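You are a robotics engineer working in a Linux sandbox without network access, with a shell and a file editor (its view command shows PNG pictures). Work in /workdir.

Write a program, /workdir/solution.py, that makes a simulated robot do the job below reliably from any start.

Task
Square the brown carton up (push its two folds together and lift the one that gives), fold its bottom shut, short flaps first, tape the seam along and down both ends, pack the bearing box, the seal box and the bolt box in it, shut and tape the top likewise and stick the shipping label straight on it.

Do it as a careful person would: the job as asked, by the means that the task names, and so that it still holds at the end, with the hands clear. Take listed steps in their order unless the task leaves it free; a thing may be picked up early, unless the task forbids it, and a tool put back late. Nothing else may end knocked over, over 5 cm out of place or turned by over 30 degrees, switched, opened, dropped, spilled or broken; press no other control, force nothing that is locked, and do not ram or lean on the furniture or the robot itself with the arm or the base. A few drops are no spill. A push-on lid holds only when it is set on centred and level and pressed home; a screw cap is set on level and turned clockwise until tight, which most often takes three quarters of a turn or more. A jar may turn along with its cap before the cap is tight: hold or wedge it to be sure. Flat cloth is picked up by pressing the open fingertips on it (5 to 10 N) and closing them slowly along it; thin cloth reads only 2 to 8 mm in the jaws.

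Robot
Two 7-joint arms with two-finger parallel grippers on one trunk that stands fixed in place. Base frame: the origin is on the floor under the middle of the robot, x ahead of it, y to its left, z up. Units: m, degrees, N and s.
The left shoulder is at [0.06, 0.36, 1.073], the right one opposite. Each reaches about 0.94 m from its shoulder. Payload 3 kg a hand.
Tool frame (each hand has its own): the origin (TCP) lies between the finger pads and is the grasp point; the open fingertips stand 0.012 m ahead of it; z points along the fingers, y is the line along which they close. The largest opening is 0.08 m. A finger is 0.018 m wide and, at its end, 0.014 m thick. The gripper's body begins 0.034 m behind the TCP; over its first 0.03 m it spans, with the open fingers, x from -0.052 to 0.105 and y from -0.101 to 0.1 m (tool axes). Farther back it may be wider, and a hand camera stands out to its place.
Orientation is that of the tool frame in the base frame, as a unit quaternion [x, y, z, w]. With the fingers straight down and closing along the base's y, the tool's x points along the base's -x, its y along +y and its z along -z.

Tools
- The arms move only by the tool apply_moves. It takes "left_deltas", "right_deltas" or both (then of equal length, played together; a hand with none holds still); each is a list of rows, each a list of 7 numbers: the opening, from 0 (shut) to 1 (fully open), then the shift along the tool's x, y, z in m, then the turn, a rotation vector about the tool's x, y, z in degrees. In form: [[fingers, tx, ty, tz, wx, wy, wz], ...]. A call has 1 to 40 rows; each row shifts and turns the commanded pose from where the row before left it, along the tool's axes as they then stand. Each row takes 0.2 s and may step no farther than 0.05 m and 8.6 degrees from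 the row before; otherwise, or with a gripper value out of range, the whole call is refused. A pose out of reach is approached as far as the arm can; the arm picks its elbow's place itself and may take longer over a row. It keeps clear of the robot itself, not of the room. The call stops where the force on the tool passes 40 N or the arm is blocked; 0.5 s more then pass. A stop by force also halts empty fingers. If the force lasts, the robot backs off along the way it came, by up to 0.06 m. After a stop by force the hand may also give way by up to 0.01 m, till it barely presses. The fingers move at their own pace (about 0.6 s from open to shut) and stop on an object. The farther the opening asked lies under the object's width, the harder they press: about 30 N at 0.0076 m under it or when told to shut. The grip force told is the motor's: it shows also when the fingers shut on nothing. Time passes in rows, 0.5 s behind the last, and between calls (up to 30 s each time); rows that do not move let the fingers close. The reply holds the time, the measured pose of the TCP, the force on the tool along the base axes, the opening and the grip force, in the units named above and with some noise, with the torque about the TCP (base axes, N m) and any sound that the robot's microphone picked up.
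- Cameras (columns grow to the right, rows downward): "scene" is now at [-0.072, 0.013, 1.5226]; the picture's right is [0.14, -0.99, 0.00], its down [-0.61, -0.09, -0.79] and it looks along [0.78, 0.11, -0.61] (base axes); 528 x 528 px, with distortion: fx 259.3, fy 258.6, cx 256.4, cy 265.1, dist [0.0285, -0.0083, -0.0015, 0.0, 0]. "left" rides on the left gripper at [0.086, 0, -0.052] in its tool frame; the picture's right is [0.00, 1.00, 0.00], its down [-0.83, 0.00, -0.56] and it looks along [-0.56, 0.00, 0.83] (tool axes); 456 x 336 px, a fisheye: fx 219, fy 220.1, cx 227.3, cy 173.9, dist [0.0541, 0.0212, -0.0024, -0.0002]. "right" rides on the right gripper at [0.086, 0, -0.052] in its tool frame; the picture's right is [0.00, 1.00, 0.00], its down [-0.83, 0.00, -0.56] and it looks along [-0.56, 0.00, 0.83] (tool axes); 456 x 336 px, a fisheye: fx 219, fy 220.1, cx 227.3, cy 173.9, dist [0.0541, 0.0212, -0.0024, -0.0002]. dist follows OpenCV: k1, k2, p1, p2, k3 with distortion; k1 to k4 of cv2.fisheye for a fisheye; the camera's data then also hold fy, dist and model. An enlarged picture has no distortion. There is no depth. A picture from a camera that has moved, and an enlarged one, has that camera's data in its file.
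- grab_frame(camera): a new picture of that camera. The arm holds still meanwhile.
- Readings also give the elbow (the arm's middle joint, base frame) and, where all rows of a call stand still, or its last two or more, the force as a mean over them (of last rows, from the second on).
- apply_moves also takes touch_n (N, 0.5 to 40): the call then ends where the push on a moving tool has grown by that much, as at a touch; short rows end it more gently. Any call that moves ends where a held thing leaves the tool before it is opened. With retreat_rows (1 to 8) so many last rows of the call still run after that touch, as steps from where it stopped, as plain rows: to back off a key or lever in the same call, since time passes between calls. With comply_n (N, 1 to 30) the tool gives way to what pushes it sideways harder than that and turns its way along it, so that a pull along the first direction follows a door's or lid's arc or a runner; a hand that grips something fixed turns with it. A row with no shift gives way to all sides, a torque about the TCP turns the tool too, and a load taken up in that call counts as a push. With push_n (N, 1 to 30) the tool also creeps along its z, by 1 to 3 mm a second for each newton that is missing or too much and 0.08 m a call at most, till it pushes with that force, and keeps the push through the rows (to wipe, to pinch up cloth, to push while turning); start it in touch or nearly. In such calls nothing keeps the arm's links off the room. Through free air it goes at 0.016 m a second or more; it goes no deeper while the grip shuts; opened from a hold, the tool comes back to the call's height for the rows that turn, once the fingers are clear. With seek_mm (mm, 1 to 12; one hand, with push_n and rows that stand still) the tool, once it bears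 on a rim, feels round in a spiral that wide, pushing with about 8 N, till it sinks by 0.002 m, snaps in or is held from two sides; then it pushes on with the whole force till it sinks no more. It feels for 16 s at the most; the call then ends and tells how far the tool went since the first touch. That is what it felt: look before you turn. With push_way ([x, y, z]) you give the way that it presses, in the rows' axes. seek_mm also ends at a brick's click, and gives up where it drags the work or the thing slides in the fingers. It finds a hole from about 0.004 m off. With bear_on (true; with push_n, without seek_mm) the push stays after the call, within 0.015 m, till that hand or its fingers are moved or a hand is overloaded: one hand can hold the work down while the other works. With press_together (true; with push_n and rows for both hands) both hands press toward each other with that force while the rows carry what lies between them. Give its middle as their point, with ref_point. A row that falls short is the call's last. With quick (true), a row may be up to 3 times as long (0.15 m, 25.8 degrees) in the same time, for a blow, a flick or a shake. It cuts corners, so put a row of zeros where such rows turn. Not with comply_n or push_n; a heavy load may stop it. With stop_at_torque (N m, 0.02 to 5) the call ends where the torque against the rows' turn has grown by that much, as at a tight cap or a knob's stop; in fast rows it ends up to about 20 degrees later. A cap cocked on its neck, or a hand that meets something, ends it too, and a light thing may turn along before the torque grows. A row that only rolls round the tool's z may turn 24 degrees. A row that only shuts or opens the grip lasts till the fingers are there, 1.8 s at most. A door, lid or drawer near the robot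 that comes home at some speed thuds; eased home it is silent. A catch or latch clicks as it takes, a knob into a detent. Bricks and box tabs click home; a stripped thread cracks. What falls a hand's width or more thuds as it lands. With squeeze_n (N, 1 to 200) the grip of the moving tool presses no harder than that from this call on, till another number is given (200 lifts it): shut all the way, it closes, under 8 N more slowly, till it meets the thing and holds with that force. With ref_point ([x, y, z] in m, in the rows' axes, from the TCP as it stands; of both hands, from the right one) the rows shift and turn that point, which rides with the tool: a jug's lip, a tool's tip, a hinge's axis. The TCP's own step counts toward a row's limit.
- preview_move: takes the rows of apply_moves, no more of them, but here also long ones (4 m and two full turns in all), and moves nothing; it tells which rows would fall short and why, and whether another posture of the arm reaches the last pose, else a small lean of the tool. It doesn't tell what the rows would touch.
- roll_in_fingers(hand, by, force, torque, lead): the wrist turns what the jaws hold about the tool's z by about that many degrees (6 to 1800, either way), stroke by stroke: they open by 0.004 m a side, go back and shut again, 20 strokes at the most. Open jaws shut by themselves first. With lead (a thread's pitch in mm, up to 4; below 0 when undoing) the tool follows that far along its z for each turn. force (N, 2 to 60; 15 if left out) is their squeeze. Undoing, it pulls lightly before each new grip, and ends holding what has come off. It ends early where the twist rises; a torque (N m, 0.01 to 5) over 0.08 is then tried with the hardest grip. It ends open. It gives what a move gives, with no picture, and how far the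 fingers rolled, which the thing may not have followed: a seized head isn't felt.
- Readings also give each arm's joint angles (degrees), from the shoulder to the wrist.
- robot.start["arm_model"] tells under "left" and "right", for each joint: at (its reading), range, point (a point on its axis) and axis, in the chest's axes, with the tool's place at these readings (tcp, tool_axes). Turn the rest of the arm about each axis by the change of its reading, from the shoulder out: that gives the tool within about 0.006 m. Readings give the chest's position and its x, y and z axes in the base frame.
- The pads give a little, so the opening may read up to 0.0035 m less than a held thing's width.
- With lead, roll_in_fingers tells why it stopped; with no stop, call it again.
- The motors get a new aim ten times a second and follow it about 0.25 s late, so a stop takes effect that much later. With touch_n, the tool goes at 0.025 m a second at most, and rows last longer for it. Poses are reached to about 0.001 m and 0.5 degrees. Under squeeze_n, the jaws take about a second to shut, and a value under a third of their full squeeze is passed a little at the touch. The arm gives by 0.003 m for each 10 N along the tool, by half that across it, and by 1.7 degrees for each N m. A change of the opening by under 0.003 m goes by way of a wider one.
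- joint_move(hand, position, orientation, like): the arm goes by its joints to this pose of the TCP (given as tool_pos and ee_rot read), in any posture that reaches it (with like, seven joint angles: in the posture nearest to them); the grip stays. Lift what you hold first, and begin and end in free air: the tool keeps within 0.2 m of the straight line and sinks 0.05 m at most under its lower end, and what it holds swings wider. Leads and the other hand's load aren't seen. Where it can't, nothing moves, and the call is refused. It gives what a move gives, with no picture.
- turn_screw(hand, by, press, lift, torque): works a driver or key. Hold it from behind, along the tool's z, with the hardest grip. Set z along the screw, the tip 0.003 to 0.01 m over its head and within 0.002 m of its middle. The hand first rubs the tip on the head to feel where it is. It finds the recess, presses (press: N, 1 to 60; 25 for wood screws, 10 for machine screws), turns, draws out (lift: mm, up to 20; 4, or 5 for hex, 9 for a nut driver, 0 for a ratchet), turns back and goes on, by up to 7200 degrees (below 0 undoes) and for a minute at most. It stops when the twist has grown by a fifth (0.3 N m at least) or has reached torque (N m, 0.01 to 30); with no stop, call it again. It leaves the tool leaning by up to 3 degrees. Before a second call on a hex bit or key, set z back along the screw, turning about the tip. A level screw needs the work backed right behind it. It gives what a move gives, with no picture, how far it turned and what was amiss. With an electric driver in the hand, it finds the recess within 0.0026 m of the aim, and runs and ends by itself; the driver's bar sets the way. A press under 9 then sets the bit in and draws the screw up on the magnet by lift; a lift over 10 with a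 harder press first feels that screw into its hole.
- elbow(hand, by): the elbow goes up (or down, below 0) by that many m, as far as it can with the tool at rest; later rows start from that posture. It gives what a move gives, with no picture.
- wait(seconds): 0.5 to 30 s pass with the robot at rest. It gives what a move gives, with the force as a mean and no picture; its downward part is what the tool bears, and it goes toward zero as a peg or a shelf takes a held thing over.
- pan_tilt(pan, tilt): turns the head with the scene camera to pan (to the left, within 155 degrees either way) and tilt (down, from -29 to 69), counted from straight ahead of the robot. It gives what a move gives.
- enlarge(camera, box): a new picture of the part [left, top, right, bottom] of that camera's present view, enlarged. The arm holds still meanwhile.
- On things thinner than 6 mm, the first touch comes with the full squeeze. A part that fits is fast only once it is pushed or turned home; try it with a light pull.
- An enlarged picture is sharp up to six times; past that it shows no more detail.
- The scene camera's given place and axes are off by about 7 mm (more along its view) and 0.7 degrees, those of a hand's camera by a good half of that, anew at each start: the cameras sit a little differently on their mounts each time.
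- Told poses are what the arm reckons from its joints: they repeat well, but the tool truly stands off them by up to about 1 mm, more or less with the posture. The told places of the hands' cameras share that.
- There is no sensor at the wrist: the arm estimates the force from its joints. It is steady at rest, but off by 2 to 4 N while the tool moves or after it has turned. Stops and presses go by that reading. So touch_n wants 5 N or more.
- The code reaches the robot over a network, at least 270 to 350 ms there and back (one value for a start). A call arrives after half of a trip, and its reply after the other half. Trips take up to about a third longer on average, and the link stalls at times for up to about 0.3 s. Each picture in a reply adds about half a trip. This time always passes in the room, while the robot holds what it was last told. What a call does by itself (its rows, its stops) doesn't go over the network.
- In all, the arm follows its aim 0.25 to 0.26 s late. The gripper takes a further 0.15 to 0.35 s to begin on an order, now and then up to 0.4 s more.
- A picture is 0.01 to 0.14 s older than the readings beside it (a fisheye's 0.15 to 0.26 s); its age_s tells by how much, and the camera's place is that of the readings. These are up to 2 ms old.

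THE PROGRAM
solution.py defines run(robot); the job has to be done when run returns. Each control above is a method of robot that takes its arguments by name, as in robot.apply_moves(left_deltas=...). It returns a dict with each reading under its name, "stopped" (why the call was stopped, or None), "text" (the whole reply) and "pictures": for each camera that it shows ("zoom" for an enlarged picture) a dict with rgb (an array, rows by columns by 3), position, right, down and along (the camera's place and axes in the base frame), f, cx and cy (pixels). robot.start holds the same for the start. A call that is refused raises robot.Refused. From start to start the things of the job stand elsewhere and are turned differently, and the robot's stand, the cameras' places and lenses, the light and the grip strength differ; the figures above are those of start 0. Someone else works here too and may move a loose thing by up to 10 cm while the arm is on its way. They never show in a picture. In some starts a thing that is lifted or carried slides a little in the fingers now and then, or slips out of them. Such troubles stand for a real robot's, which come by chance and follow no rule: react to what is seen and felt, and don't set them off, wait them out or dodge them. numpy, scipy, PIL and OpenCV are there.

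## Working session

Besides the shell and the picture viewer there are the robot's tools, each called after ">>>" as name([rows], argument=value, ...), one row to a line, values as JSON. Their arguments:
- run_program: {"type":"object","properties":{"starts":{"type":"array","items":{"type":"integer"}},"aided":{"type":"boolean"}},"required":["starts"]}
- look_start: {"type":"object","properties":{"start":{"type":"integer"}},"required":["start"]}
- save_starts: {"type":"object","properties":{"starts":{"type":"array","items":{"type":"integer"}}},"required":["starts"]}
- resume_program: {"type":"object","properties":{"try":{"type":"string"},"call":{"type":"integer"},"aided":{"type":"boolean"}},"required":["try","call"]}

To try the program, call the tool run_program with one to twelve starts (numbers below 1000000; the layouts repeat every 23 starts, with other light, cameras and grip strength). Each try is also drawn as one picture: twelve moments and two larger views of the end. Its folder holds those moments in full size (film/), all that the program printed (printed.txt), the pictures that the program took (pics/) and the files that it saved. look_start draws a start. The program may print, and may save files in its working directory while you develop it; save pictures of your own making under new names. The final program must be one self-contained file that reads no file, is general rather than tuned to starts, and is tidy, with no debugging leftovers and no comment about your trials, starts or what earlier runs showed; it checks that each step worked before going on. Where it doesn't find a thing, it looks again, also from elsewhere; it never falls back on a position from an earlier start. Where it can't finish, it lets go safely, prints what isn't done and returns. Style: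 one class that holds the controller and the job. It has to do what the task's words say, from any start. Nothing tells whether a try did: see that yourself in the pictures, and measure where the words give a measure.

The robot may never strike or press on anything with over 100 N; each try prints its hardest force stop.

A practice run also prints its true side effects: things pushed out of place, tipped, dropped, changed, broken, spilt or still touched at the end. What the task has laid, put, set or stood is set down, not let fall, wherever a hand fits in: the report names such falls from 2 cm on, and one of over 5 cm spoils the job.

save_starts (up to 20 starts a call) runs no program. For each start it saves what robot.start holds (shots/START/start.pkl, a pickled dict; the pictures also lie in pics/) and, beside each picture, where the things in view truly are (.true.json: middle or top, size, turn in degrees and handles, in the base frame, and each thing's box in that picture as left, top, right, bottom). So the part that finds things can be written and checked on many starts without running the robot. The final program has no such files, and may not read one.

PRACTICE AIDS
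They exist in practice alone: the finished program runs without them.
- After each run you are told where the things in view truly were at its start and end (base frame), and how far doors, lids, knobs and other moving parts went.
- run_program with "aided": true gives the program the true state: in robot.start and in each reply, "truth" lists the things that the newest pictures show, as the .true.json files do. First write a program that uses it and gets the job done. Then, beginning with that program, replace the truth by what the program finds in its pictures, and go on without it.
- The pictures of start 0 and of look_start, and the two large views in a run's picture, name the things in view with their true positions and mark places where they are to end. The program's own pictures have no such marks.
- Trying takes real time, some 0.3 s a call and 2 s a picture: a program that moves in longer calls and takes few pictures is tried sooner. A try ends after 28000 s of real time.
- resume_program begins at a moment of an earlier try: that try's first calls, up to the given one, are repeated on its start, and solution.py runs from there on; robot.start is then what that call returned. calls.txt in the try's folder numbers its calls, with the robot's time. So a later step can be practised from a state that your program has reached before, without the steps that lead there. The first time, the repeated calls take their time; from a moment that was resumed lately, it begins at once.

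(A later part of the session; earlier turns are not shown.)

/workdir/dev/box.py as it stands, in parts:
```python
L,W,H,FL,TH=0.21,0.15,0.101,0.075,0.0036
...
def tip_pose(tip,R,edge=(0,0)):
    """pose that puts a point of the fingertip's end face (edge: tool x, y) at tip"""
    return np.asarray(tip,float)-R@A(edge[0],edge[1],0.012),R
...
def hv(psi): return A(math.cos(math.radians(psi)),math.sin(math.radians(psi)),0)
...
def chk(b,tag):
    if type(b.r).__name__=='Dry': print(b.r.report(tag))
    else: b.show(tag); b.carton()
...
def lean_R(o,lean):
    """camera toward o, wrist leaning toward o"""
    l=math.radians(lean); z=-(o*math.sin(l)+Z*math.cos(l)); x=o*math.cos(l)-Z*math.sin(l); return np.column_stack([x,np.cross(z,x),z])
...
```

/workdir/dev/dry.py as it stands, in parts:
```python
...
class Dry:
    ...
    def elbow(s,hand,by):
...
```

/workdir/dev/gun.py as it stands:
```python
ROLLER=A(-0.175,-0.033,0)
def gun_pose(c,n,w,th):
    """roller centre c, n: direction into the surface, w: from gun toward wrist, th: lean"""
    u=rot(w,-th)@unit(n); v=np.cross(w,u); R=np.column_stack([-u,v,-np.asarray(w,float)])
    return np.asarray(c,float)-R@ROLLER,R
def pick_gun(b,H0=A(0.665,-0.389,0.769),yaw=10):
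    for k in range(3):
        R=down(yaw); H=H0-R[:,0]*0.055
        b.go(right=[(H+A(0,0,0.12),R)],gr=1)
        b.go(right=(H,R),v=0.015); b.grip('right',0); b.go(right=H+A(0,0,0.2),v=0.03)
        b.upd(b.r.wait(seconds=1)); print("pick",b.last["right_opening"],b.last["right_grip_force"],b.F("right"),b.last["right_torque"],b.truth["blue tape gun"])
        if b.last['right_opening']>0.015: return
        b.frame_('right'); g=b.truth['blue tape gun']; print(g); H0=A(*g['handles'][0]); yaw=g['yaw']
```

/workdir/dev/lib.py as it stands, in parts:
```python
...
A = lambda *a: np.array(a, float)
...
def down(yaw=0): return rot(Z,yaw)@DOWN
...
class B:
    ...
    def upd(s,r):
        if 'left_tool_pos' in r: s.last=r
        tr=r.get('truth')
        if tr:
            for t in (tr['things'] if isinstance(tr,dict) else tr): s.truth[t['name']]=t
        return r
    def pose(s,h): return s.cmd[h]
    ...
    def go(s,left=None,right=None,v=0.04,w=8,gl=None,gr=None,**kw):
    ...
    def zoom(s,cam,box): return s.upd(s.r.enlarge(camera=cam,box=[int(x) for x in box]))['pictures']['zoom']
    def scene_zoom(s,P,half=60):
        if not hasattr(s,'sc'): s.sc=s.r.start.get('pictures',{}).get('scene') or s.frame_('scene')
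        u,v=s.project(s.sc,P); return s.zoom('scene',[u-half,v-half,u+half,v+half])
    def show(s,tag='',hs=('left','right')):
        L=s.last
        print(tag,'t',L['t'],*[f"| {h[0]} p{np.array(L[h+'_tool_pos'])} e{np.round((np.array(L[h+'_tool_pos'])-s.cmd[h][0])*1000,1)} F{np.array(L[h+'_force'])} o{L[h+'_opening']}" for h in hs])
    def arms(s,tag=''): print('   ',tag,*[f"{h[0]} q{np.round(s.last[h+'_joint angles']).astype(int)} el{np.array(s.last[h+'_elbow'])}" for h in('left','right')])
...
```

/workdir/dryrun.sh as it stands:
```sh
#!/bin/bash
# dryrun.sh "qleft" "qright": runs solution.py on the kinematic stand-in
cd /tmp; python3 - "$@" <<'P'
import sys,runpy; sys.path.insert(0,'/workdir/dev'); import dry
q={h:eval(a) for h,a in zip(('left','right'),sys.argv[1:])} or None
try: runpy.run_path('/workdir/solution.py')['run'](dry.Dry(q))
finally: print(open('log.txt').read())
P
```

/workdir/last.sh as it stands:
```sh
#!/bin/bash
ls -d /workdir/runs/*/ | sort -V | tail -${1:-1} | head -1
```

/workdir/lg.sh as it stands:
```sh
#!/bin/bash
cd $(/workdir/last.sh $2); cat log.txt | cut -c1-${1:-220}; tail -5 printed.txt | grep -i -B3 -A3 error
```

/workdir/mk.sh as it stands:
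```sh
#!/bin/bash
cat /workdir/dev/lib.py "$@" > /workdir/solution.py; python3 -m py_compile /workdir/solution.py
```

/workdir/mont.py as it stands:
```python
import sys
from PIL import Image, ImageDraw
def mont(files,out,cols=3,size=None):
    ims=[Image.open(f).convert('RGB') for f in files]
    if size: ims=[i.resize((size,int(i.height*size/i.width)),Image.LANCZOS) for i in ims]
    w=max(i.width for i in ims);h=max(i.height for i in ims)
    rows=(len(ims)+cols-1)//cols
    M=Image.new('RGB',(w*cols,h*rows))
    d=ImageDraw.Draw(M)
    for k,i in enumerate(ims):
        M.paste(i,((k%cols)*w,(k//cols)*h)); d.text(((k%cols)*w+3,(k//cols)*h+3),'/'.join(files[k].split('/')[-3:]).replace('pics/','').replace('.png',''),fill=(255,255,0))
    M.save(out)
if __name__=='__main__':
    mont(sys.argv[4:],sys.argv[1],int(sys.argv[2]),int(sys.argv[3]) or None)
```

```bash
cd /workdir && cat > dev/e21.py <<'E'
def run(robot):
    b=B(robot); c=A(0.679,-0.061,0.866); psi=62; h=hv(psi); t=np.cross(Z,h); zt=0.9165; real=type(robot).__name__!='Dry'
    hz=A(c[0],c[1],zt); b.arms()
    G=lambda s,z,f:gun_pose(hz+t*s+Z*z,-Z,-h,f)
    if real: b.cmd['left']=(b.cmd['left'][0]-A(-0.0006,-0.0024,0.0045),b.cmd['left'][1]); b.cmd['right']=G(0,0.012,0)
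    b.g['right']=0
    b.go(left=b.pose('left')[0]+Z*0.03+t*0.01,v=0.01); chk(b,'left off')
    b.go(left=[b.pose('left')[0]+Z*0.06+t*0.06,(A(0.6,0.3,1.1),down(-10))]); chk(b,'left away')
    b.upd(robot.elbow(hand='right',by=0.17)); chk(b,'elbow'); b.arms()
    if real: b.scene_zoom(c+Z*0.05,45)
    s0=0.105+0.0045
    for k in A([0.05,0.012,-15],[0.10,0.012,-30],[s0+0.003,0.009,-40],[s0+0.011,0.0,-48],[s0+0.011,-0.025,-52],[s0+0.011,-0.05,-55]):
        b.go(right=G(*k),v=0.005,w=3); chk(b,str(k))
        if real and k[1]<0.005: b.scene_zoom(c+Z*0.05+t*0.1,45)
E
./mk.sh dev/box.py dev/gun.py dev/e21.py; ./dryrun.sh "[11,26,24,112,-29,26,28]" "[-50,82,97,114,54,-4,48]" | cut -c1-190
```

```text
     l q[ 11  26  24 112 -29  26  28] el[0.2561 0.2877 1.324 ] r q[-50  82  97 114  54  -4  48] el[ 0.323 -0.546  1.127]
left off       marg L60(j6) R17(j2) q4 113/114 q6 27/-4 ely 0.29 gap 26 err 0 | [9,22,26,114,-26,28,26] [-50,82,97,114,54,-4,48]
left away      marg L47(j4) R17(j2) q4 116/114 q6 29/-4 ely 0.35 gap 35 err 0 | [-13,-2,20,116,1,65,-4] [-50,82,97,114,54,-4,48]
elbow          marg L58(j4) R59(j2) q4 116/110 q6 65/32 ely 0.35 gap 271 err 0 | [-13,-2,20,116,1,65,-4] [-45,40,71,110,103,32,32]
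     l q[-13  -2  20 116   1  65  -4] el[0.131  0.3485 1.3916] r q[-45  40  71 110 103  32  32] el[ 0.2732 -0.4616  1.2987]
[  0.05    0.012 -15.   ] marg L58(j4) R42(j5) q4 116/111 q6 65/32 ely 0.35 gap 231 err 0 | [-13,-2,20,116,1,65,-4] [-51,29,80,123,122,35,4]
[  0.1     0.012 -30.   ] marg L58(j4) R26(j5) q4 116/124 q6 65/36 ely 0.35 gap 222 err 0 | [-13,-2,20,116,1,65,-4] [-59,18,93,134,138,42,-17]
[  0.1125   0.009  -40.    ] marg L58(j4) R19(j5) q4 116/135 q6 65/42 ely 0.35 gap 219 err 0 | [-13,-2,20,116,1,65,-4] [-62,14,98,139,145,46,-29]
[  0.1205   0.     -48.    ] marg L58(j4) R14(j5) q4 116/139 q6 65/46 ely 0.35 gap 217 err 0 | [-13,-2,20,116,1,65,-4] [-59,8,98,142,150,51,-37]
[  0.1205  -0.025  -52.    ] marg L58(j4) R8(j5) q4 116/142 q6 65/53 ely 0.35 gap 217 err 0 | [-13,-2,20,116,1,65,-4] [-61,-13,101,145,156,64,-28]
[  0.1205  -0.05   -55.    ] marg L58(j4) R3(j5) q4 116/145 q6 65/65 ely 0.35 gap 223 err 0 | [-13,-2,20,116,1,65,-4] [-67,-21,108,146,161,71,-27]
```

>>> resume_program(try="033_start9", call=98, aided=true)

```text
start 9: the program ran to its end; ended at 282 s after 14 calls; force stops 0; side effects: pk gun is still touched; picture: runs/034_start9/film.png
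truly, at the start (base frame, m): bearing box middle [0.65, 0.34, 0.752], turned -93.0 degrees; brown carton inside top [0.685, 0.06, 0.818], turned -90.0 degrees; seal box middle [0.66, 0.24, 0.75], turned -86.0 degrees; bolt box middle [0.91, 0.175, 0.757], turned -93.0 degrees; shipping label middle [0.815, 0.335, 0.815], turned -90.0 degrees; brown carton back bottom flap middle [0.641, -0.09, 0.751], turned to 0.0 degrees (shut 90.0, open 0.0); brown carton right bottom flap middle [0.645, -0.12, 0.744], turned to -0.0 degrees (shut 90.0, open 0.0); brown carton front bottom flap middle [0.641, 0.06, 0.742], turned to 0.0 degrees (shut 90.0, open 0.0); brown carton left bottom flap middle [0.645, 0.09, 0.748], turned to 0.0 degrees (shut 90.0, open 0.0); brown carton back wall middle [0.73, -0.09, 0.751], turned to 178.0 degrees (shut 90.0, open 0.0); brown carton left wall middle [0.73, 0.09, 0.748], turned to 2.0 degrees (shut 90.0, open 0.0); brown carton back top flap middle [0.819, -0.09, 0.751], turned to 0.0 degrees (shut 90.0, open 0.0); brown carton front top flap middle [0.819, 0.06, 0.742], turned to 0.0 degrees (shut 90.0, open 0.0); brown carton left top flap middle [0.815, 0.09, 0.748], turned to 0.0 degrees (shut 90.0, open 0.0); blue tape gun middle [0.754, -0.356, 0.769], turned 10.0 degrees
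truly, at the end (base frame, m): brown carton middle [0.639, -0.145, 0.866], turned -26.0 degrees; bearing box middle [0.65, 0.34, 0.752], turned -93.0 degrees; seal box middle [0.66, 0.24, 0.75], turned -86.0 degrees; bolt box middle [0.91, 0.175, 0.757], turned -93.0 degrees; shipping label middle [0.815, 0.335, 0.815], turned -90.0 degrees; blue tape gun middle [0.494, 0.032, 0.992], turned -31.0 degrees; brown carton left wall middle [0.576, -0.03, 0.866], turned to 89.8 degrees (shut 90.0, open 0.0); brown carton left bottom flap middle [0.61, -0.046, 0.913], turned to 90.0 degrees (shut 90.0, open 0.0); brown carton left top flap middle [0.576, -0.03, 0.782], turned to 0.0 degrees (shut 90.0, open 0.0); brown carton back bottom flap middle [0.689, -0.042, 0.917], turned to 90.3 degrees (shut 90.0, open 0.0); brown carton front bottom flap middle [0.655, -0.111, 0.917], turned to 90.2 degrees (shut 90.0, open 0.0); brown carton back wall middle [0.706, -0.007, 0.866], turned to 90.2 degrees (shut 90.0, open 0.0); brown carton front top flap middle [0.639, -0.145, 0.778], turned to 1.5 degrees (shut 90.0, open 0.0); brown carton right wall middle [0.768, -0.123, 0.866], turned to 89.8 degrees (shut 90.0, open 0.0); label feeder middle [0.841, 0.335, 0.777], turned -90.0 degrees
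truly, parts that move: brown carton back bottom flap turns from 90 (shut) to 0 (open) degrees: 0 at the start, 0 to 90.3 on the way, 90.3 at the end; brown carton right bottom flap turns from 90 (shut) to 0 (open) degrees: -0 at the start, -0 to 90 on the way, 90 at the end; brown carton front bottom flap turns from 90 (shut) to 0 (open) degrees: 0 at the start, 0 to 90.3 on the way, 90.2 at the end; brown carton left bottom flap turns from 90 (shut) to 0 (open) degrees: 0 at the start, 0 to 90 on the way, 90 at the end; brown carton back wall turns from 90 (shut) to 0 (open) degrees: 178 at the start, 90.2 to 178 on the way, 90.2 at the end; brown carton left wall turns from 90 (shut) to 0 (open) degrees: 2 at the start, 2 to 89.8 on the way, 89.8 at the end; brown carton back top flap turns from 90 (shut) to 0 (open) degrees: 0 at the start, 0 to 1.1 on the way, 1.1 at the end; brown carton front top flap turns from 90 (shut) to 0 (open) degrees: 0 at the start, 0 to 3 on the way, 1.5 at the end
```

```bash
cd /workdir && ./lg.sh 220; d=$(./last.sh); tail -3 $d/calls.txt;  python3 mont.py /tmp/m.png 2 600 $d/pics/*zoom.png
```

```text
     l q[ 11  26  24 112 -29  26  28] el[0.2581 0.2861 1.322 ] r q[-50  82  97 114  54  -4  48] el[ 0.3229 -0.5448  1.1301]
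left off t 254.1 | l p[ 0.6024 -0.022   0.9564] e[-1.  -1.1 -2.2] F[-0.3  3.6  0.8] o0.0362 | r p[ 0.7102 -0.078   1.1044] e[ 2.1 -1.5  0.9] F[-7.5 -1.6  2. ] o0.022
    walls 89.8 89.8 bot LRFB [90.0, 90.0, 90.3, 90.3] top [0.0, None, 2.3, None] [[0.635, -0.145, 0.866], -26.0, 90]
left away t 257.2 | l p[0.6001 0.2976 1.1005] e[ 0.1 -2.4  0.5] F[ 0.2  0.7 -0.6] o0.0362 | r p[ 0.71   -0.0777  1.1045] e[ 1.9 -1.2  1. ] F[-5.6 -0.3  2.7] o0.022
    walls 89.8 89.8 bot LRFB [90.0, 90.0, 90.3, 90.3] top [0.0, 0.0, 2.2, None] [[0.635, -0.145, 0.866], -26.0, 90]
elbow t 259.4 | l p[0.5999 0.2972 1.1007] e[-0.1 -2.8  0.7] F[ 1.5  2.4 -0.6] o0.0362 | r p[ 0.7103 -0.0777  1.1047] e[ 2.2 -1.2  1.2] F[-5.9 -0.4  1.2] o0.022
    walls 89.8 89.8 bot LRFB [90.0, 90.0, 90.3, 90.3] top [0.0, 0.0, 2.1, None] [[0.635, -0.145, 0.866], -26.0, 90]
     l q[-11  -2  17 116   0  66  -3] el[0.1319 0.349  1.3909] r q[-46  42  74 110 102  30  32] el[ 0.2751 -0.4669  1.2941]
   TEXT ['heard: rip, rip']
     l q[-11  -2  17 116   0  66  -3] el[0.1319 0.349  1.3909] r q[-52  32  82 122 121  33   4] el[ 0.2319 -0.447   1.3358]
[  0.05    0.012 -15.   ] t 265.4 | l p[0.5999 0.2973 1.1008] e[-0.1 -2.7  0.8] F[-1.4  1.6  1.1] o0.0362 | r p[ 0.6246 -0.0323  1.1084] e[ 1.6 -1.1  2.3] F[-6.7 -0.9  2.6] o0.022
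    walls 89.8 89.8 bot LRFB [90.0, 90.0, 90.3, 90.3] top [0.0, 0.0, 2.1, 1.0] [[0.636, -0.144, 0.866], -26.0, 90]
   TEXT ['heard: rip, rip, rip']
     l q[-11  -2  17 116   0  66  -3] el[0.1319 0.349  1.3909] r q[-59  21  94 134 137  40 -17] el[ 0.1851 -0.4102  1.3698]
[  0.1     0.012 -30.   ] t 270.3 | l p[0.5999 0.2973 1.1007] e[-0.1 -2.7  0.7] F[-0.8  2.4  0.6] o0.0362 | r p[0.5403 0.0127 1.0998] e[ 1.6 -0.9  3.2] F[-6.2 -1.4  3.2] o0.022
    walls 89.8 89.8 bot LRFB [90.0, 90.0, 90.3, 90.3] top [0.0, 0.0, 2.1, 1.0] [[0.636, -0.144, 0.866], -26.0, 90]
[  0.1125   0.009  -40.    ] t 273.1 | l p[0.6    0.2972 1.1007] e[ 0.  -2.8  0.7] F[ 0.2  3.  -0.5] o0.0362 | r p[0.504  0.0316 1.0835] e[ 1.3 -1.2  2.7] F[-8.1 -0.9  0.3] o0.022
    walls 89.8 89.8 bot LRFB [90.0, 90.0, 90.3, 90.3] top [0.0, 0.0, 2.1, 1.1] [[0.637, -0.144, 0.866], -26.0, 90]
[  0.1205   0.     -48.    ] t 275.7 | l p[0.6001 0.2971 1.1007] e[ 0.1 -2.9  0.7] F[ 0.7  2.1 -0.1] o0.0362 | r p[0.479  0.0455 1.062 ] e[ 1.7 -0.8  3.9] F[-4.9 -2.5 -0.6] o0.022
    walls 89.8 89.8 bot LRFB [90.0, 90.0, 90.2, 90.3] top [0.0, 0.0, 1.5, 1.1] [[0.638, -0.145, 0.866], -26.0, 90]
[  0.1205  -0.025  -52.    ] t 278.6 | l p[0.6    0.2973 1.1007] e[ 0.  -2.7  0.7] F[ 0.1  2.9 -0.8] o0.0362 | r p[0.47   0.0501 1.0293] e[ 1.2 -0.7  4.1] F[-7.6 -1.3  2.2] o0.022
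    walls 89.8 89.8 bot LRFB [90.0, 90.0, 90.2, 90.3] top [0.0, 0.0, 1.5, 1.1] [[0.639, -0.145, 0.866], -26.0, 90]
[  0.1205  -0.05   -55.    ] t 281.4 | l p[0.6003 0.2972 1.1006] e[ 0.3 -2.8  0.6] F[ 0.2  2.4 -0.2] o0.0362 | r p[0.4635 0.0535 0.9974] e[ 0.8 -0.5  3.5] F[-4.4 -2.   2.6] o0.022
    walls 89.8 89.8 bot LRFB [90.0, 90.0, 90.2, 90.3] top [0.0, 0.0, 1.5, 1.1] [[0.639, -0.145, 0.866], -26.0, 90]
110 279.0 s enlarge
111 281.4 s apply_moves
112 281.8 s enlarge
```

View /tmp/m.png

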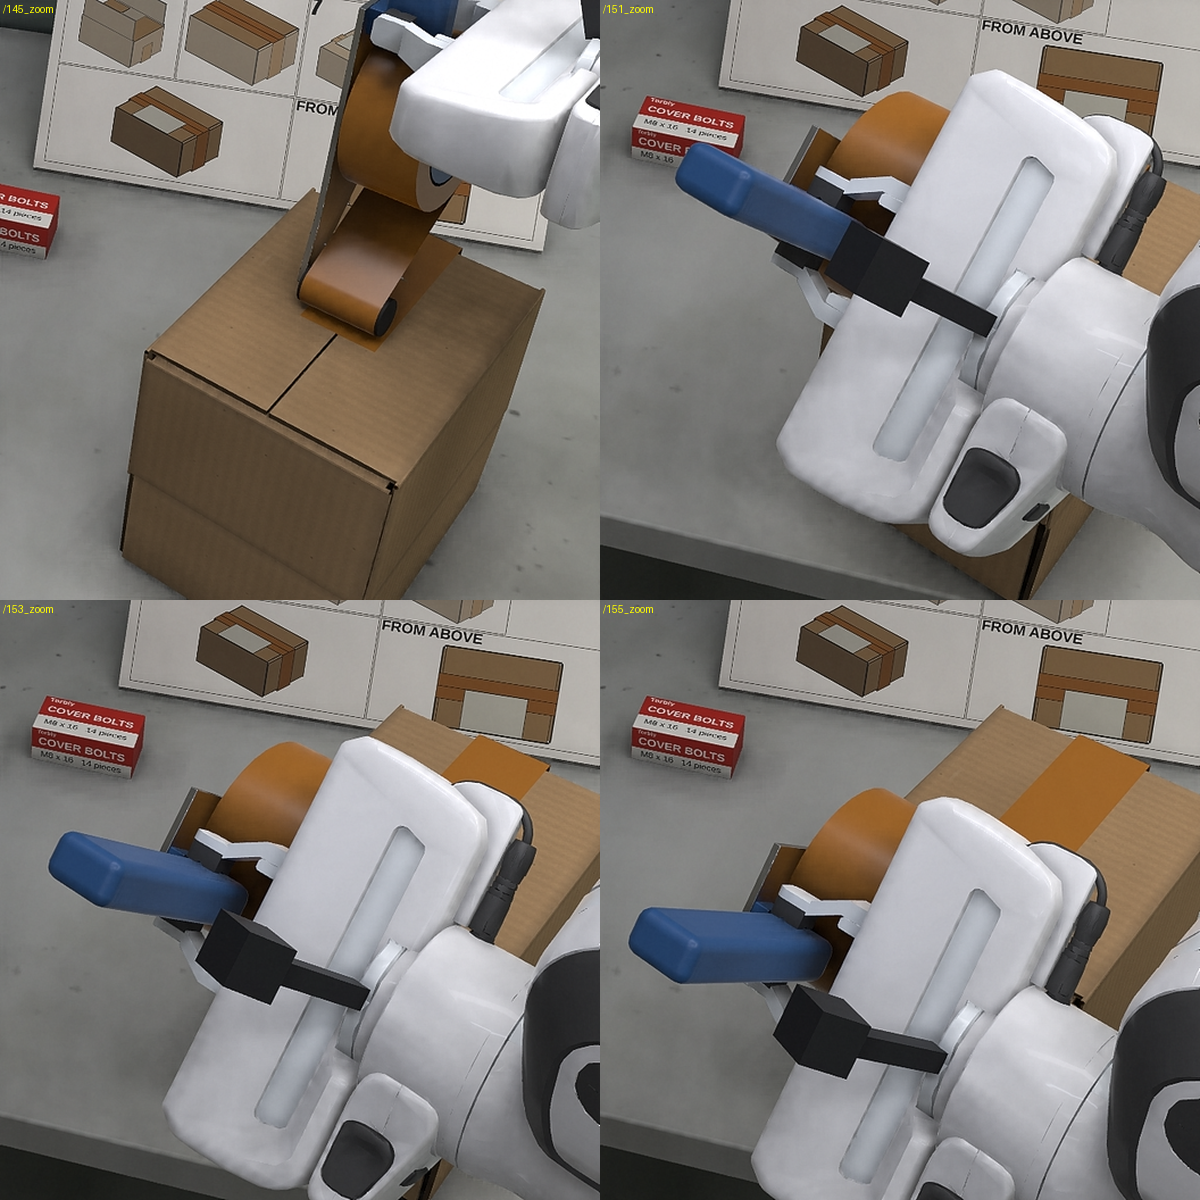

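```bash
cd /workdir
grep -n . runs/034_start9/calls.txt | sed -n 98,113p | tr '\n' ';'; cat > dev/e22.py <<'E'
def run(robot):
    b=B(robot); c=A(0.679,-0.061,0.866); psi=62; h=hv(psi); t=np.cross(Z,h); zt=0.9165; real=type(robot).__name__!='Dry'
    hz=A(c[0],c[1],zt); b.arms()
    G=lambda s,z,f:gun_pose(hz+t*s+Z*z,-Z,-h,f)
    if real: b.cmd['right']=G(0,0.012,0)
    b.g['right']=0
    p,R=tip_pose(A(0.669,-0.076,zt)+hv(64)*0.062+Z*(TH-0.006),lean_R(hv(64),35),(0.009,0))
    b.go(left=[(p+h*0.15+Z*0.12,R),(p+h*0.02+Z*0.03,R)],gl=1); b.go(left=p,v=0.01); chk(b,'left holds')
    s0=0.105+0.0045
    for k in A([0.05,0.012,-15],[0.10,0.012,-30],[s0+0.002,0.008,-40],[s0+0.007,0.0,-48],[s0+0.007,-0.025,-52],[s0+0.007,-0.05,-52]):
        b.go(right=G(*k),v=0.005,w=3); chk(b,str(k))
    if real: b.zoom('left',[0,0,456,336])
    for k in A([s0+0.009,-0.05,-42],[s0+0.011,-0.05,-36],[s0+0.013,-0.05,-30],[s0+0.016,-0.05,-22],[s0+0.05,-0.04,-22]):
        b.go(right=G(*k),v=0.005,w=3); chk(b,str(k))
    b.go(right=G(0.2,0.02,-22)); chk(b,'away')
    b.go(right=G(0.1,0.1,0)); b.go(right=G(-0.1,0.1,0));chk(b,'away')
    if real: b.scene_zoom(c+Z*0.03+t*0.08,45)
E
./mk.sh dev/box.py dev/gun.py dev/e22.py; ./dryrun.sh "[-11,-2,17,116,0,66,-3]" "[-46,42,74,110,102,30,32]" | cut -c1-190
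```

```text
98:98 252.4 s apply_moves;99:99 254.1 s apply_moves;100:100 257.2 s apply_moves;101:101 259.4 s elbow;102:102 259.8 s grab_frame;103:103 260.4 s enlarge;104:104 265.4 s apply_moves;105:105 270.3 s apply_moves;106:106 273.1 s apply_moves;107:107 275.7 s apply_moves;108:108 276.1 s enlarge;109:109 278.6 s apply_moves;110:110 279.0 s enlarge;111:111 281.4 s apply_moves;112:112 281.8 s enlarge;     l q[-11  -2  17 116   0  66  -3] el[0.1312 0.3492 1.3916] r q[-46  42  74 110 102  30  32] el[ 0.2757 -0.4691  1.2927]
left holds     marg L46(j4) R57(j2) q4 52/110 q6 60/30 ely 0.36 gap 88 err 0 | [1,50,32,76,13,61,-99] [-46,42,74,110,102,30,32]
[  0.05    0.012 -15.   ] marg L49(j2) R43(j5) q4 76/111 q6 61/30 ely 0.31 gap 83 err 0 | [1,50,32,76,13,61,-99] [-52,32,82,123,121,33,3]
[  0.1     0.012 -30.   ] marg L49(j2) R26(j5) q4 76/123 q6 61/33 ely 0.31 gap 95 err 0 | [1,50,32,76,13,61,-99] [-59,22,93,134,138,40,-19]
[  0.1115   0.008  -40.    ] marg L49(j2) R20(j5) q4 76/134 q6 61/40 ely 0.31 gap 117 err 0 | [1,50,32,76,13,61,-99] [-60,17,96,138,144,45,-31]
[  0.1165   0.     -48.    ] marg L49(j2) R15(j5) q4 76/139 q6 61/45 ely 0.31 gap 119 err 0 | [1,50,32,76,13,61,-99] [-56,11,94,141,149,50,-39]
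[  0.1165  -0.025  -52.    ] marg L49(j2) R14(j5) q4 76/142 q6 61/51 ely 0.31 gap 120 err 0 | [1,50,32,76,13,61,-99] [-38,13,76,142,150,54,-47]
[  0.1165  -0.05   -52.    ] marg L49(j2) R14(j5) q4 76/142 q6 61/54 ely 0.31 gap 126 err 0 | [1,50,32,76,13,61,-99] [-33,20,70,142,149,54,-54]
[  0.1185  -0.05   -42.    ] marg L49(j2) R15(j5) q4 76/140 q6 61/52 ely 0.31 gap 117 err 0 | [1,50,32,76,13,61,-99] [-38,20,74,140,146,52,-40]
[  0.1205  -0.05   -36.    ] marg L49(j2) R18(j5) q4 76/139 q6 61/50 ely 0.31 gap 112 err 0 | [1,50,32,76,13,61,-99] [-41,20,76,139,144,50,-33]
[  0.1225  -0.05   -30.    ] marg L49(j2) R21(j5) q4 76/137 q6 61/48 ely 0.31 gap 107 err 0 | [1,50,32,76,13,61,-99] [-44,22,77,137,142,48,-26]
[  0.1255  -0.05   -22.    ] marg L49(j2) R23(j5) q4 76/135 q6 61/45 ely 0.31 gap 101 err 0 | [1,50,32,76,13,61,-99] [-45,25,78,135,138,45,-18]
[  0.1595  -0.04   -22.    ] marg L49(j2) R20(j5) q4 76/135 q6 61/45 ely 0.31 gap 103 err 0 | [1,50,32,76,13,61,-99] [-49,22,85,138,144,46,-19]
away           marg L49(j2) R13(j5) q4 76/139 q6 61/38 ely 0.31 gap 120 err 0 | [1,50,32,76,13,61,-99] [-68,22,110,139,151,38,-20]
away           marg L49(j2) R19(j5) q4 76/93 q6 61/16 ely 0.31 gap 120 err 0 | [1,50,32,76,13,61,-99] [-43,47,75,93,72,26,58]
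```

>>> resume_program(try="034_start9", call=101, aided=true)

```text
start 9: the program ran to its end; ended at 302 s after 19 calls; force stops 0; side effects: pk carton back bottom is still touched; pk gun is still touched; picture: runs/035_start9/film.png
truly, at the start (base frame, m): bearing box middle [0.65, 0.34, 0.752], turned -93.0 degrees; brown carton inside top [0.685, 0.06, 0.818], turned -90.0 degrees; seal box middle [0.66, 0.24, 0.75], turned -86.0 degrees; bolt box middle [0.91, 0.175, 0.757], turned -93.0 degrees; shipping label middle [0.815, 0.335, 0.815], turned -90.0 degrees; brown carton back bottom flap middle [0.641, -0.09, 0.751], turned to 0.0 degrees (shut 90.0, open 0.0); brown carton right bottom flap middle [0.645, -0.12, 0.744], turned to -0.0 degrees (shut 90.0, open 0.0); brown carton front bottom flap middle [0.641, 0.06, 0.742], turned to 0.0 degrees (shut 90.0, open 0.0); brown carton left bottom flap middle [0.645, 0.09, 0.748], turned to 0.0 degrees (shut 90.0, open 0.0); brown carton back wall middle [0.73, -0.09, 0.751], turned to 178.0 degrees (shut 90.0, open 0.0); brown carton left wall middle [0.73, 0.09, 0.748], turned to 2.0 degrees (shut 90.0, open 0.0); brown carton back top flap middle [0.819, -0.09, 0.751], turned to 0.0 degrees (shut 90.0, open 0.0); brown carton front top flap middle [0.819, 0.06, 0.742], turned to 0.0 degrees (shut 90.0, open 0.0); brown carton left top flap middle [0.815, 0.09, 0.748], turned to 0.0 degrees (shut 90.0, open 0.0); blue tape gun middle [0.754, -0.356, 0.769], turned 10.0 degrees
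truly, at the end (base frame, m): brown carton middle [0.636, -0.147, 0.866], turned -25.0 degrees; bearing box middle [0.65, 0.34, 0.752], turned -93.0 degrees; brown carton inside top [0.669, -0.078, 0.911], turned -25.0 degrees; seal box middle [0.66, 0.24, 0.75], turned -86.0 degrees; bolt box middle [0.91, 0.175, 0.757], turned -93.0 degrees; shipping label middle [0.815, 0.335, 0.815], turned -90.0 degrees; brown carton back bottom flap middle [0.686, -0.043, 0.917], turned to 90.1 degrees (shut 90.0, open 0.0); blue tape gun middle [0.812, -0.137, 1.157], turned -139.0 degrees; brown carton back wall middle [0.702, -0.008, 0.866], turned to 90.2 degrees (shut 90.0, open 0.0); brown carton left bottom flap middle [0.607, -0.048, 0.913], turned to 89.8 degrees (shut 90.0, open 0.0); brown carton front bottom flap middle [0.652, -0.113, 0.917], turned to 90.1 degrees (shut 90.0, open 0.0); brown carton right wall middle [0.765, -0.123, 0.866], turned to 89.8 degrees (shut 90.0, open 0.0); brown carton left wall middle [0.572, -0.032, 0.866], turned to 89.8 degrees (shut 90.0, open 0.0); brown carton back top flap middle [0.702, -0.008, 0.778], turned to -0.4 degrees (shut 90.0, open 0.0); brown carton left top flap middle [0.572, -0.032, 0.782], turned to 0.0 degrees (shut 90.0, open 0.0); brown carton front top flap middle [0.636, -0.146, 0.778], turned to 1.6 degrees (shut 90.0, open 0.0)
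truly, parts that move: brown carton back bottom flap turns from 90 (shut) to 0 (open) degrees: 0 at the start, 0 to 90.3 on the way, 90.1 at the end; brown carton right bottom flap turns from 90 (shut) to 0 (open) degrees: -0 at the start, -0 to -0 on the way, -0 at the end; brown carton front bottom flap turns from 90 (shut) to 0 (open) degrees: 0 at the start, 0 to 90.3 on the way, 90.1 at the end; brown carton left bottom flap turns from 90 (shut) to 0 (open) degrees: 0 at the start, 0 to 90 on the way, 89.8 at the end; brown carton back wall turns from 90 (shut) to 0 (open) degrees: 178 at the start, 90.2 to 178 on the way, 90.2 at the end; brown carton left wall turns from 90 (shut) to 0 (open) degrees: 2 at the start, 2 to 89.8 on the way, 89.8 at the end; brown carton back top flap turns from 90 (shut) to 0 (open) degrees: 0 at the start, -0.8 to 0.9 on the way, -0.4 at the end; brown carton front top flap turns from 90 (shut) to 0 (open) degrees: 0 at the start, 0 to 3.6 on the way, 1.6 at the end
```

```bash
cd /workdir && ./lg.sh 220 | grep -v 'l q\['; d=$(./last.sh); tail -3 $d/calls.txt;  python3 mont.py /tmp/m.png 2 700 $d/pics/*zoom.png
```

```text
left holds t 266.4 | l p[ 0.6963 -0.0192  0.9339] e[0.3 1.5 4.8] F[-3.2  9.9 13.6] o0.08 | r p[ 0.7098 -0.0777  1.1047] e[ 1.7 -1.2  1.2] F[-9.  -0.3  1.8] o0.022
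    walls 89.8 None bot LRFB [90.0, None, 90.3, 90.3] top [0.0, None, 3.0, -0.2] [[0.635, -0.146, 0.866], -26.0, 90]
   TEXT ['heard: rip, rip']
[  0.05    0.012 -15.   ] t 271.3 | l p[ 0.6961 -0.0197  0.9338] e[0.1 1.  4.7] F[-3.8  9.5 12.7] o0.08 | r p[ 0.6244 -0.0323  1.1085] e[ 1.4 -1.1  2.4] F[-5.  -1.  -0.6] o0.022
    walls 89.8 None bot LRFB [90.0, None, 90.3, 90.3] top [0.0, None, 3.6, -0.7] [[0.635, -0.146, 0.866], -26.0, 90]
   TEXT ['heard: rip, rip, rip']
[  0.1     0.012 -30.   ] t 276.2 | l p[ 0.6962 -0.0198  0.9338] e[0.2 0.9 4.7] F[-3.3  9.  12.2] o0.08 | r p[0.5404 0.0119 1.0997] e[ 1.7 -1.7  3.1] F[-7.5 -1.8  0.2] o0.022
    walls 89.8 None bot LRFB [90.0, None, 90.2, 90.3] top [0.0, None, 3.5, -0.8] [[0.635, -0.146, 0.866], -26.0, 90]
[  0.1115   0.008  -40.    ] t 279.0 | l p[ 0.6962 -0.0198  0.9338] e[0.2 0.9 4.7] F[-2.8  9.4 12.5] o0.08 | r p[0.5047 0.0314 1.0833] e[ 1.1 -0.9  3.5] F[-8.8 -1.8  1.7] o0.022
    walls 89.8 None bot LRFB [90.0, None, 90.2, 90.3] top [0.0, None, 3.5, -0.8] [[0.635, -0.146, 0.866], -26.0, 90]
[  0.1165   0.     -48.    ] t 281.3 | l p[ 0.6967 -0.0201  0.9338] e[0.7 0.6 4.7] F[-0.4  7.6 12.5] o0.0798 | r p[0.4802 0.045  1.0639] e[-0.6  0.6  5.8] F[-10.5   1.9   5.3] o0.022
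    walls 89.8 None bot LRFB [90.0, None, 90.2, 90.3] top [0.0, None, 3.1, -0.7] [[0.635, -0.147, 0.866], -26.0, 90]
   TEXT ['heard: rip']
[  0.1165  -0.025  -52.    ] t 283.6 | l p[ 0.6969 -0.0203  0.9339] e[0.9 0.4 4.8] F[-0.9  7.2 12.4] o0.0792 | r p[0.4725 0.0484 1.0295] e[ 0.2 -0.5  4.3] F[-8.4  0.8  0.7] o0.022
    walls 89.8 None bot LRFB [89.9, None, 90.2, 90.2] top [0.0, None, 2.8, -0.6] [[0.636, -0.147, 0.866], -25.0, 90]
[  0.1165  -0.05   -52.    ] t 285.4 | l p[ 0.6969 -0.0203  0.9339] e[0.9 0.4 4.8] F[-0.4  7.7 12.9] o0.0792 | r p[0.4723 0.0489 1.0041] e[-0.   0.   3.9] F[-6.8  0.8  1.3] o0.022
    walls 89.8 None bot LRFB [89.9, None, 90.2, 90.2] top [0.0, None, 2.8, -0.6] [[0.636, -0.147, 0.866], -25.0, 90]
   TEXT ['heard: snap']
[  0.1185  -0.05   -42.    ] t 288.1 | l p[ 0.6968 -0.0202  0.9339] e[0.8 0.5 4.8] F[-1.1  7.4 12.6] o0.0792 | r p[0.4933 0.0381 1.0231] e[0.7 0.  4.5] F[-9.4 -0.7 -0.7] o0.022
    walls 89.8 None bot LRFB [89.9, None, 90.2, 90.2] top [0.0, None, 2.6, -0.6] [[0.636, -0.147, 0.866], -25.0, 90]
[  0.1205  -0.05   -36.    ] t 289.9 | l p[ 0.6968 -0.0202  0.9339] e[0.8 0.5 4.8] F[-2.3  7.9 13.5] o0.0795 | r p[0.5062 0.031  1.0308] e[ 0.8 -0.3  3.3] F[-11.    2.    1.9] o0.022
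    walls 89.8 None bot LRFB [89.9, None, 90.2, 90.2] top [0.0, None, 2.6, -0.5] [[0.636, -0.147, 0.866], -25.0, 90]
[  0.1225  -0.05   -30.    ] t 291.6 | l p[ 0.6968 -0.0202  0.9339] e[0.8 0.5 4.8] F[-0.3  6.5 12.1] o0.0792 | r p[0.5194 0.0243 1.0389] e[0.6 0.1 4.3] F[-10.8   2.7   2. ] o0.022
    walls 89.8 None bot LRFB [89.9, None, 90.2, 90.2] top [0.0, None, 2.6, -0.5] [[0.636, -0.147, 0.866], -25.0, 90]
[  0.1255  -0.05   -22.    ] t 293.5 | l p[ 0.6969 -0.0203  0.9339] e[0.9 0.4 4.8] F[ 0.5  6.9 13.2] o0.0792 | r p[0.5361 0.0162 1.0465] e[-1.2  1.9  5.4] F[-13.2   3.    5.8] o0.0223
    walls 89.8 None bot LRFB [89.9, None, 90.2, 90.2] top [0.0, None, 2.5, -0.6] [[0.636, -0.147, 0.866], -25.0, 90]
[  0.1595  -0.04   -22.    ] t 296.0 | l p[ 0.6968 -0.0203  0.9339] e[0.8 0.4 4.8] F[-1.4  6.4 13.5] o0.0792 | r p[0.5089 0.0294 1.0549] e[ 1.6 -0.9  3.8] F[-4.9 -1.3 -2.1] o0.022
    walls 89.8 None bot LRFB [89.9, None, 90.2, 90.2] top [0.0, None, 2.4, -0.5] [[0.636, -0.147, 0.866], -25.0, 90]
away t 297.3 | l p[ 0.6967 -0.0202  0.9339] e[0.7 0.5 4.8] F[-1.3  7.4 13. ] o0.0792 | r p[0.4735 0.0483 1.116 ] e[ 2.  -1.   4.9] F[-7.7  1.1 -0.4] o0.022
    walls 89.8 None bot LRFB [89.9, None, 90.2, 90.2] top [0.0, None, 2.1, -0.4] [[0.636, -0.147, 0.866], -25.0, 90]
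away t 301.1 | l p[ 0.6965 -0.0202  0.9339] e[0.5 0.5 4.8] F[-2.5  5.6 14.9] o0.0795 | r p[ 0.7996 -0.125   1.1904] e[ 3.2 -1.6 -1.1] F[-6.  -1.8 -1. ] o0.022
    walls 89.8 None bot LRFB [89.8, None, 90.1, 90.1] top [0.0, None, 1.6, -0.4] [[0.636, -0.147, 0.866], -25.0, 90]
118 301.1 s apply_moves
119 301.4 s grab_frame
120 302.0 s enlarge
```

View /tmp/m.png

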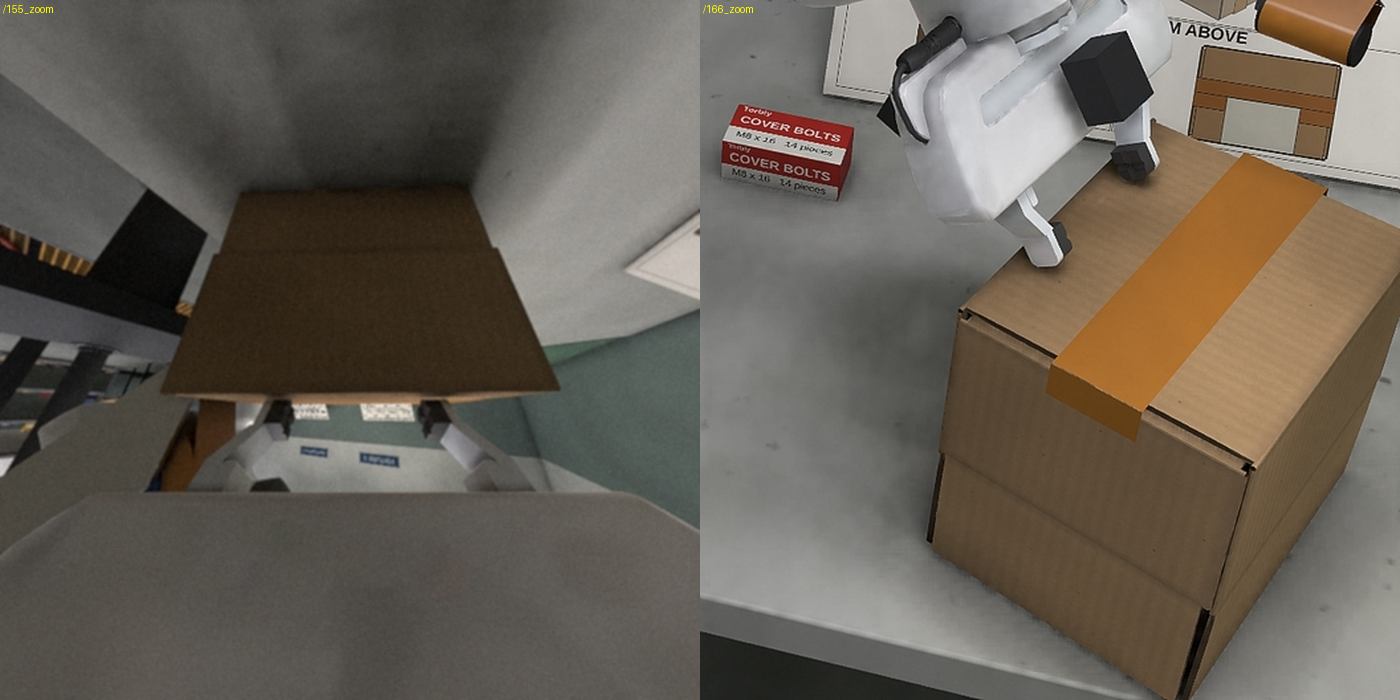

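```bash
cd /workdir
grep -n . runs/035_start9/calls.txt | sed -n 101,113p | tr '\n' ';'; cat dev/e22.py | head -12
```

```text
101:101 259.4 s elbow;102:102 264.6 s apply_moves;103:103 266.4 s apply_moves;104:104 271.3 s apply_moves;105:105 276.2 s apply_moves;106:106 279.0 s apply_moves;107:107 281.3 s apply_moves;108:108 283.6 s apply_moves;109:109 285.4 s apply_moves;110:110 285.8 s enlarge;111:111 288.1 s apply_moves;112:112 289.9 s apply_moves;113:113 291.6 s apply_moves;def run(robot):
    b=B(robot); c=A(0.679,-0.061,0.866); psi=62; h=hv(psi); t=np.cross(Z,h); zt=0.9165; real=type(robot).__name__!='Dry'
    hz=A(c[0],c[1],zt); b.arms()
    G=lambda s,z,f:gun_pose(hz+t*s+Z*z,-Z,-h,f)
    if real: b.cmd['right']=G(0,0.012,0)
    b.g['right']=0
    p,R=tip_pose(A(0.669,-0.076,zt)+hv(64)*0.062+Z*(TH-0.006),lean_R(hv(64),35),(0.009,0))
    b.go(left=[(p+h*0.15+Z*0.12,R),(p+h*0.02+Z*0.03,R)],gl=1); b.go(left=p,v=0.01); chk(b,'left holds')
    s0=0.105+0.0045
    for k in A([0.05,0.012,-15],[0.10,0.012,-30],[s0+0.002,0.008,-40],[s0+0.007,0.0,-48],[s0+0.007,-0.025,-52],[s0+0.007,-0.05,-52]):
        b.go(right=G(*k),v=0.005,w=3); chk(b,str(k))
    if real: b.zoom('left',[0,0,456,336])
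```

```bash
cd /workdir && cat > dev/e23.py <<'E'
def run(robot):
    b=B(robot); c=A(0.679,-0.061,0.866); psi=62; h=hv(psi); t=np.cross(Z,h); zt=0.9165; real=type(robot).__name__!='Dry'
    hz=A(c[0],c[1],zt); b.arms()
    G=lambda s,z,f:gun_pose(hz+t*s+Z*z,-Z,-h,f)
    s0=0.105+0.0045
    b.cmd['right']=G(s0+0.002,0.008,-40); b.g['right']=0
    p,R=tip_pose(A(0.669,-0.076,zt)+hv(64)*0.062+Z*(TH-0.006),lean_R(hv(64),35),(0.009,0)); b.cmd['left']=(p,R)
    b.go(left=p-Z*0.004); b.show('left')
    for k in A([s0+0.007,0.0,-55],[s0+0.003,-0.01,-60],[s0+0.002,-0.02,-60],[s0+0.002,-0.03,-60],[s0+0.002,-0.04,-60],[s0+0.002,-0.05,-60],[s0+0.002,-0.06,-60],[s0+0.002,-0.07,-60],[s0+0.004,-0.055,-56],[s0+0.004,-0.055,-52],[s0+0.004,-0.055,-48],[s0+0.004,-0.055,-44],[s0+0.004,-0.055,-40],[s0+0.05,-0.04,-40]):
        b.go(right=G(*k),v=0.005,w=3); b.show(str(k))
    b.go(right=G(0.2,0.02,-22)); chk(b,'away')
    b.go(right=G(0.1,0.1,0)); b.go(right=G(-0.1,0.1,0));chk(b,'away')
    if real: b.scene_zoom(c+Z*0.03+t*0.08,45)
E
./mk.sh dev/box.py dev/gun.py dev/e23.py
```

```text
(no output)
```

>>> resume_program(try="035_start9", call=106, aided=true)

```text
start 9: the program ran to its end; ended at 311 s after 20 calls; force stops 1, the hardest at 40 N; side effects: pk carton back bottom is still touched; pk gun is still touched; picture: runs/036_start9/film.png
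truly, at the start (base frame, m): bearing box middle [0.65, 0.34, 0.752], turned -93.0 degrees; brown carton inside top [0.685, 0.06, 0.818], turned -90.0 degrees; seal box middle [0.66, 0.24, 0.75], turned -86.0 degrees; bolt box middle [0.91, 0.175, 0.757], turned -93.0 degrees; shipping label middle [0.815, 0.335, 0.815], turned -90.0 degrees; brown carton back bottom flap middle [0.641, -0.09, 0.751], turned to 0.0 degrees (shut 90.0, open 0.0); brown carton right bottom flap middle [0.645, -0.12, 0.744], turned to -0.0 degrees (shut 90.0, open 0.0); brown carton front bottom flap middle [0.641, 0.06, 0.742], turned to 0.0 degrees (shut 90.0, open 0.0); brown carton left bottom flap middle [0.645, 0.09, 0.748], turned to 0.0 degrees (shut 90.0, open 0.0); brown carton back wall middle [0.73, -0.09, 0.751], turned to 178.0 degrees (shut 90.0, open 0.0); brown carton left wall middle [0.73, 0.09, 0.748], turned to 2.0 degrees (shut 90.0, open 0.0); brown carton back top flap middle [0.819, -0.09, 0.751], turned to 0.0 degrees (shut 90.0, open 0.0); brown carton front top flap middle [0.819, 0.06, 0.742], turned to 0.0 degrees (shut 90.0, open 0.0); brown carton left top flap middle [0.815, 0.09, 0.748], turned to 0.0 degrees (shut 90.0, open 0.0); blue tape gun middle [0.754, -0.356, 0.769], turned 10.0 degrees
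truly, at the end (base frame, m): brown carton middle [0.652, -0.151, 0.866], turned -22.0 degrees; bearing box middle [0.65, 0.34, 0.752], turned -93.0 degrees; brown carton inside top [0.681, -0.079, 0.911], turned -22.0 degrees; seal box middle [0.66, 0.24, 0.75], turned -86.0 degrees; bolt box middle [0.91, 0.175, 0.757], turned -93.0 degrees; shipping label middle [0.815, 0.335, 0.815], turned -90.0 degrees; brown carton back bottom flap middle [0.696, -0.044, 0.917], turned to 90.1 degrees (shut 90.0, open 0.0); blue tape gun middle [0.809, -0.134, 1.163], turned -109.0 degrees; brown carton back wall middle [0.71, -0.008, 0.866], turned to 90.2 degrees (shut 90.0, open 0.0); brown carton left bottom flap middle [0.617, -0.054, 0.913], turned to 89.8 degrees (shut 90.0, open 0.0); brown carton front bottom flap middle [0.667, -0.115, 0.917], turned to 90.1 degrees (shut 90.0, open 0.0); brown carton left wall middle [0.582, -0.04, 0.866], turned to 89.8 degrees (shut 90.0, open 0.0); brown carton back top flap middle [0.71, -0.008, 0.778], turned to 0.0 degrees (shut 90.0, open 0.0); brown carton left top flap middle [0.582, -0.04, 0.782], turned to 0.0 degrees (shut 90.0, open 0.0); brown carton front top flap middle [0.653, -0.15, 0.778], turned to 1.2 degrees (shut 90.0, open 0.0); leaflet middle [1.099, -0.045, 0.873], turned -90.0 degrees
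truly, parts that move: brown carton back bottom flap turns from 90 (shut) to 0 (open) degrees: 0 at the start, 0 to 90.3 on the way, 90.1 at the end; brown carton right bottom flap turns from 90 (shut) to 0 (open) degrees: -0 at the start, -0 to -0 on the way, -0 at the end; brown carton front bottom flap turns from 90 (shut) to 0 (open) degrees: 0 at the start, 0 to 90.3 on the way, 90.1 at the end; brown carton left bottom flap turns from 90 (shut) to 0 (open) degrees: 0 at the start, 0 to 90 on the way, 89.8 at the end; brown carton back wall turns from 90 (shut) to 0 (open) degrees: 178 at the start, 90.2 to 178 on the way, 90.2 at the end; brown carton left wall turns from 90 (shut) to 0 (open) degrees: 2 at the start, 2 to 89.8 on the way, 89.8 at the end; brown carton back top flap turns from 90 (shut) to 0 (open) degrees: 0 at the start, -1 to 0.9 on the way, 0 at the end; brown carton front top flap turns from 90 (shut) to 0 (open) degrees: 0 at the start, 0 to 3.6 on the way, 1.2 at the end
```

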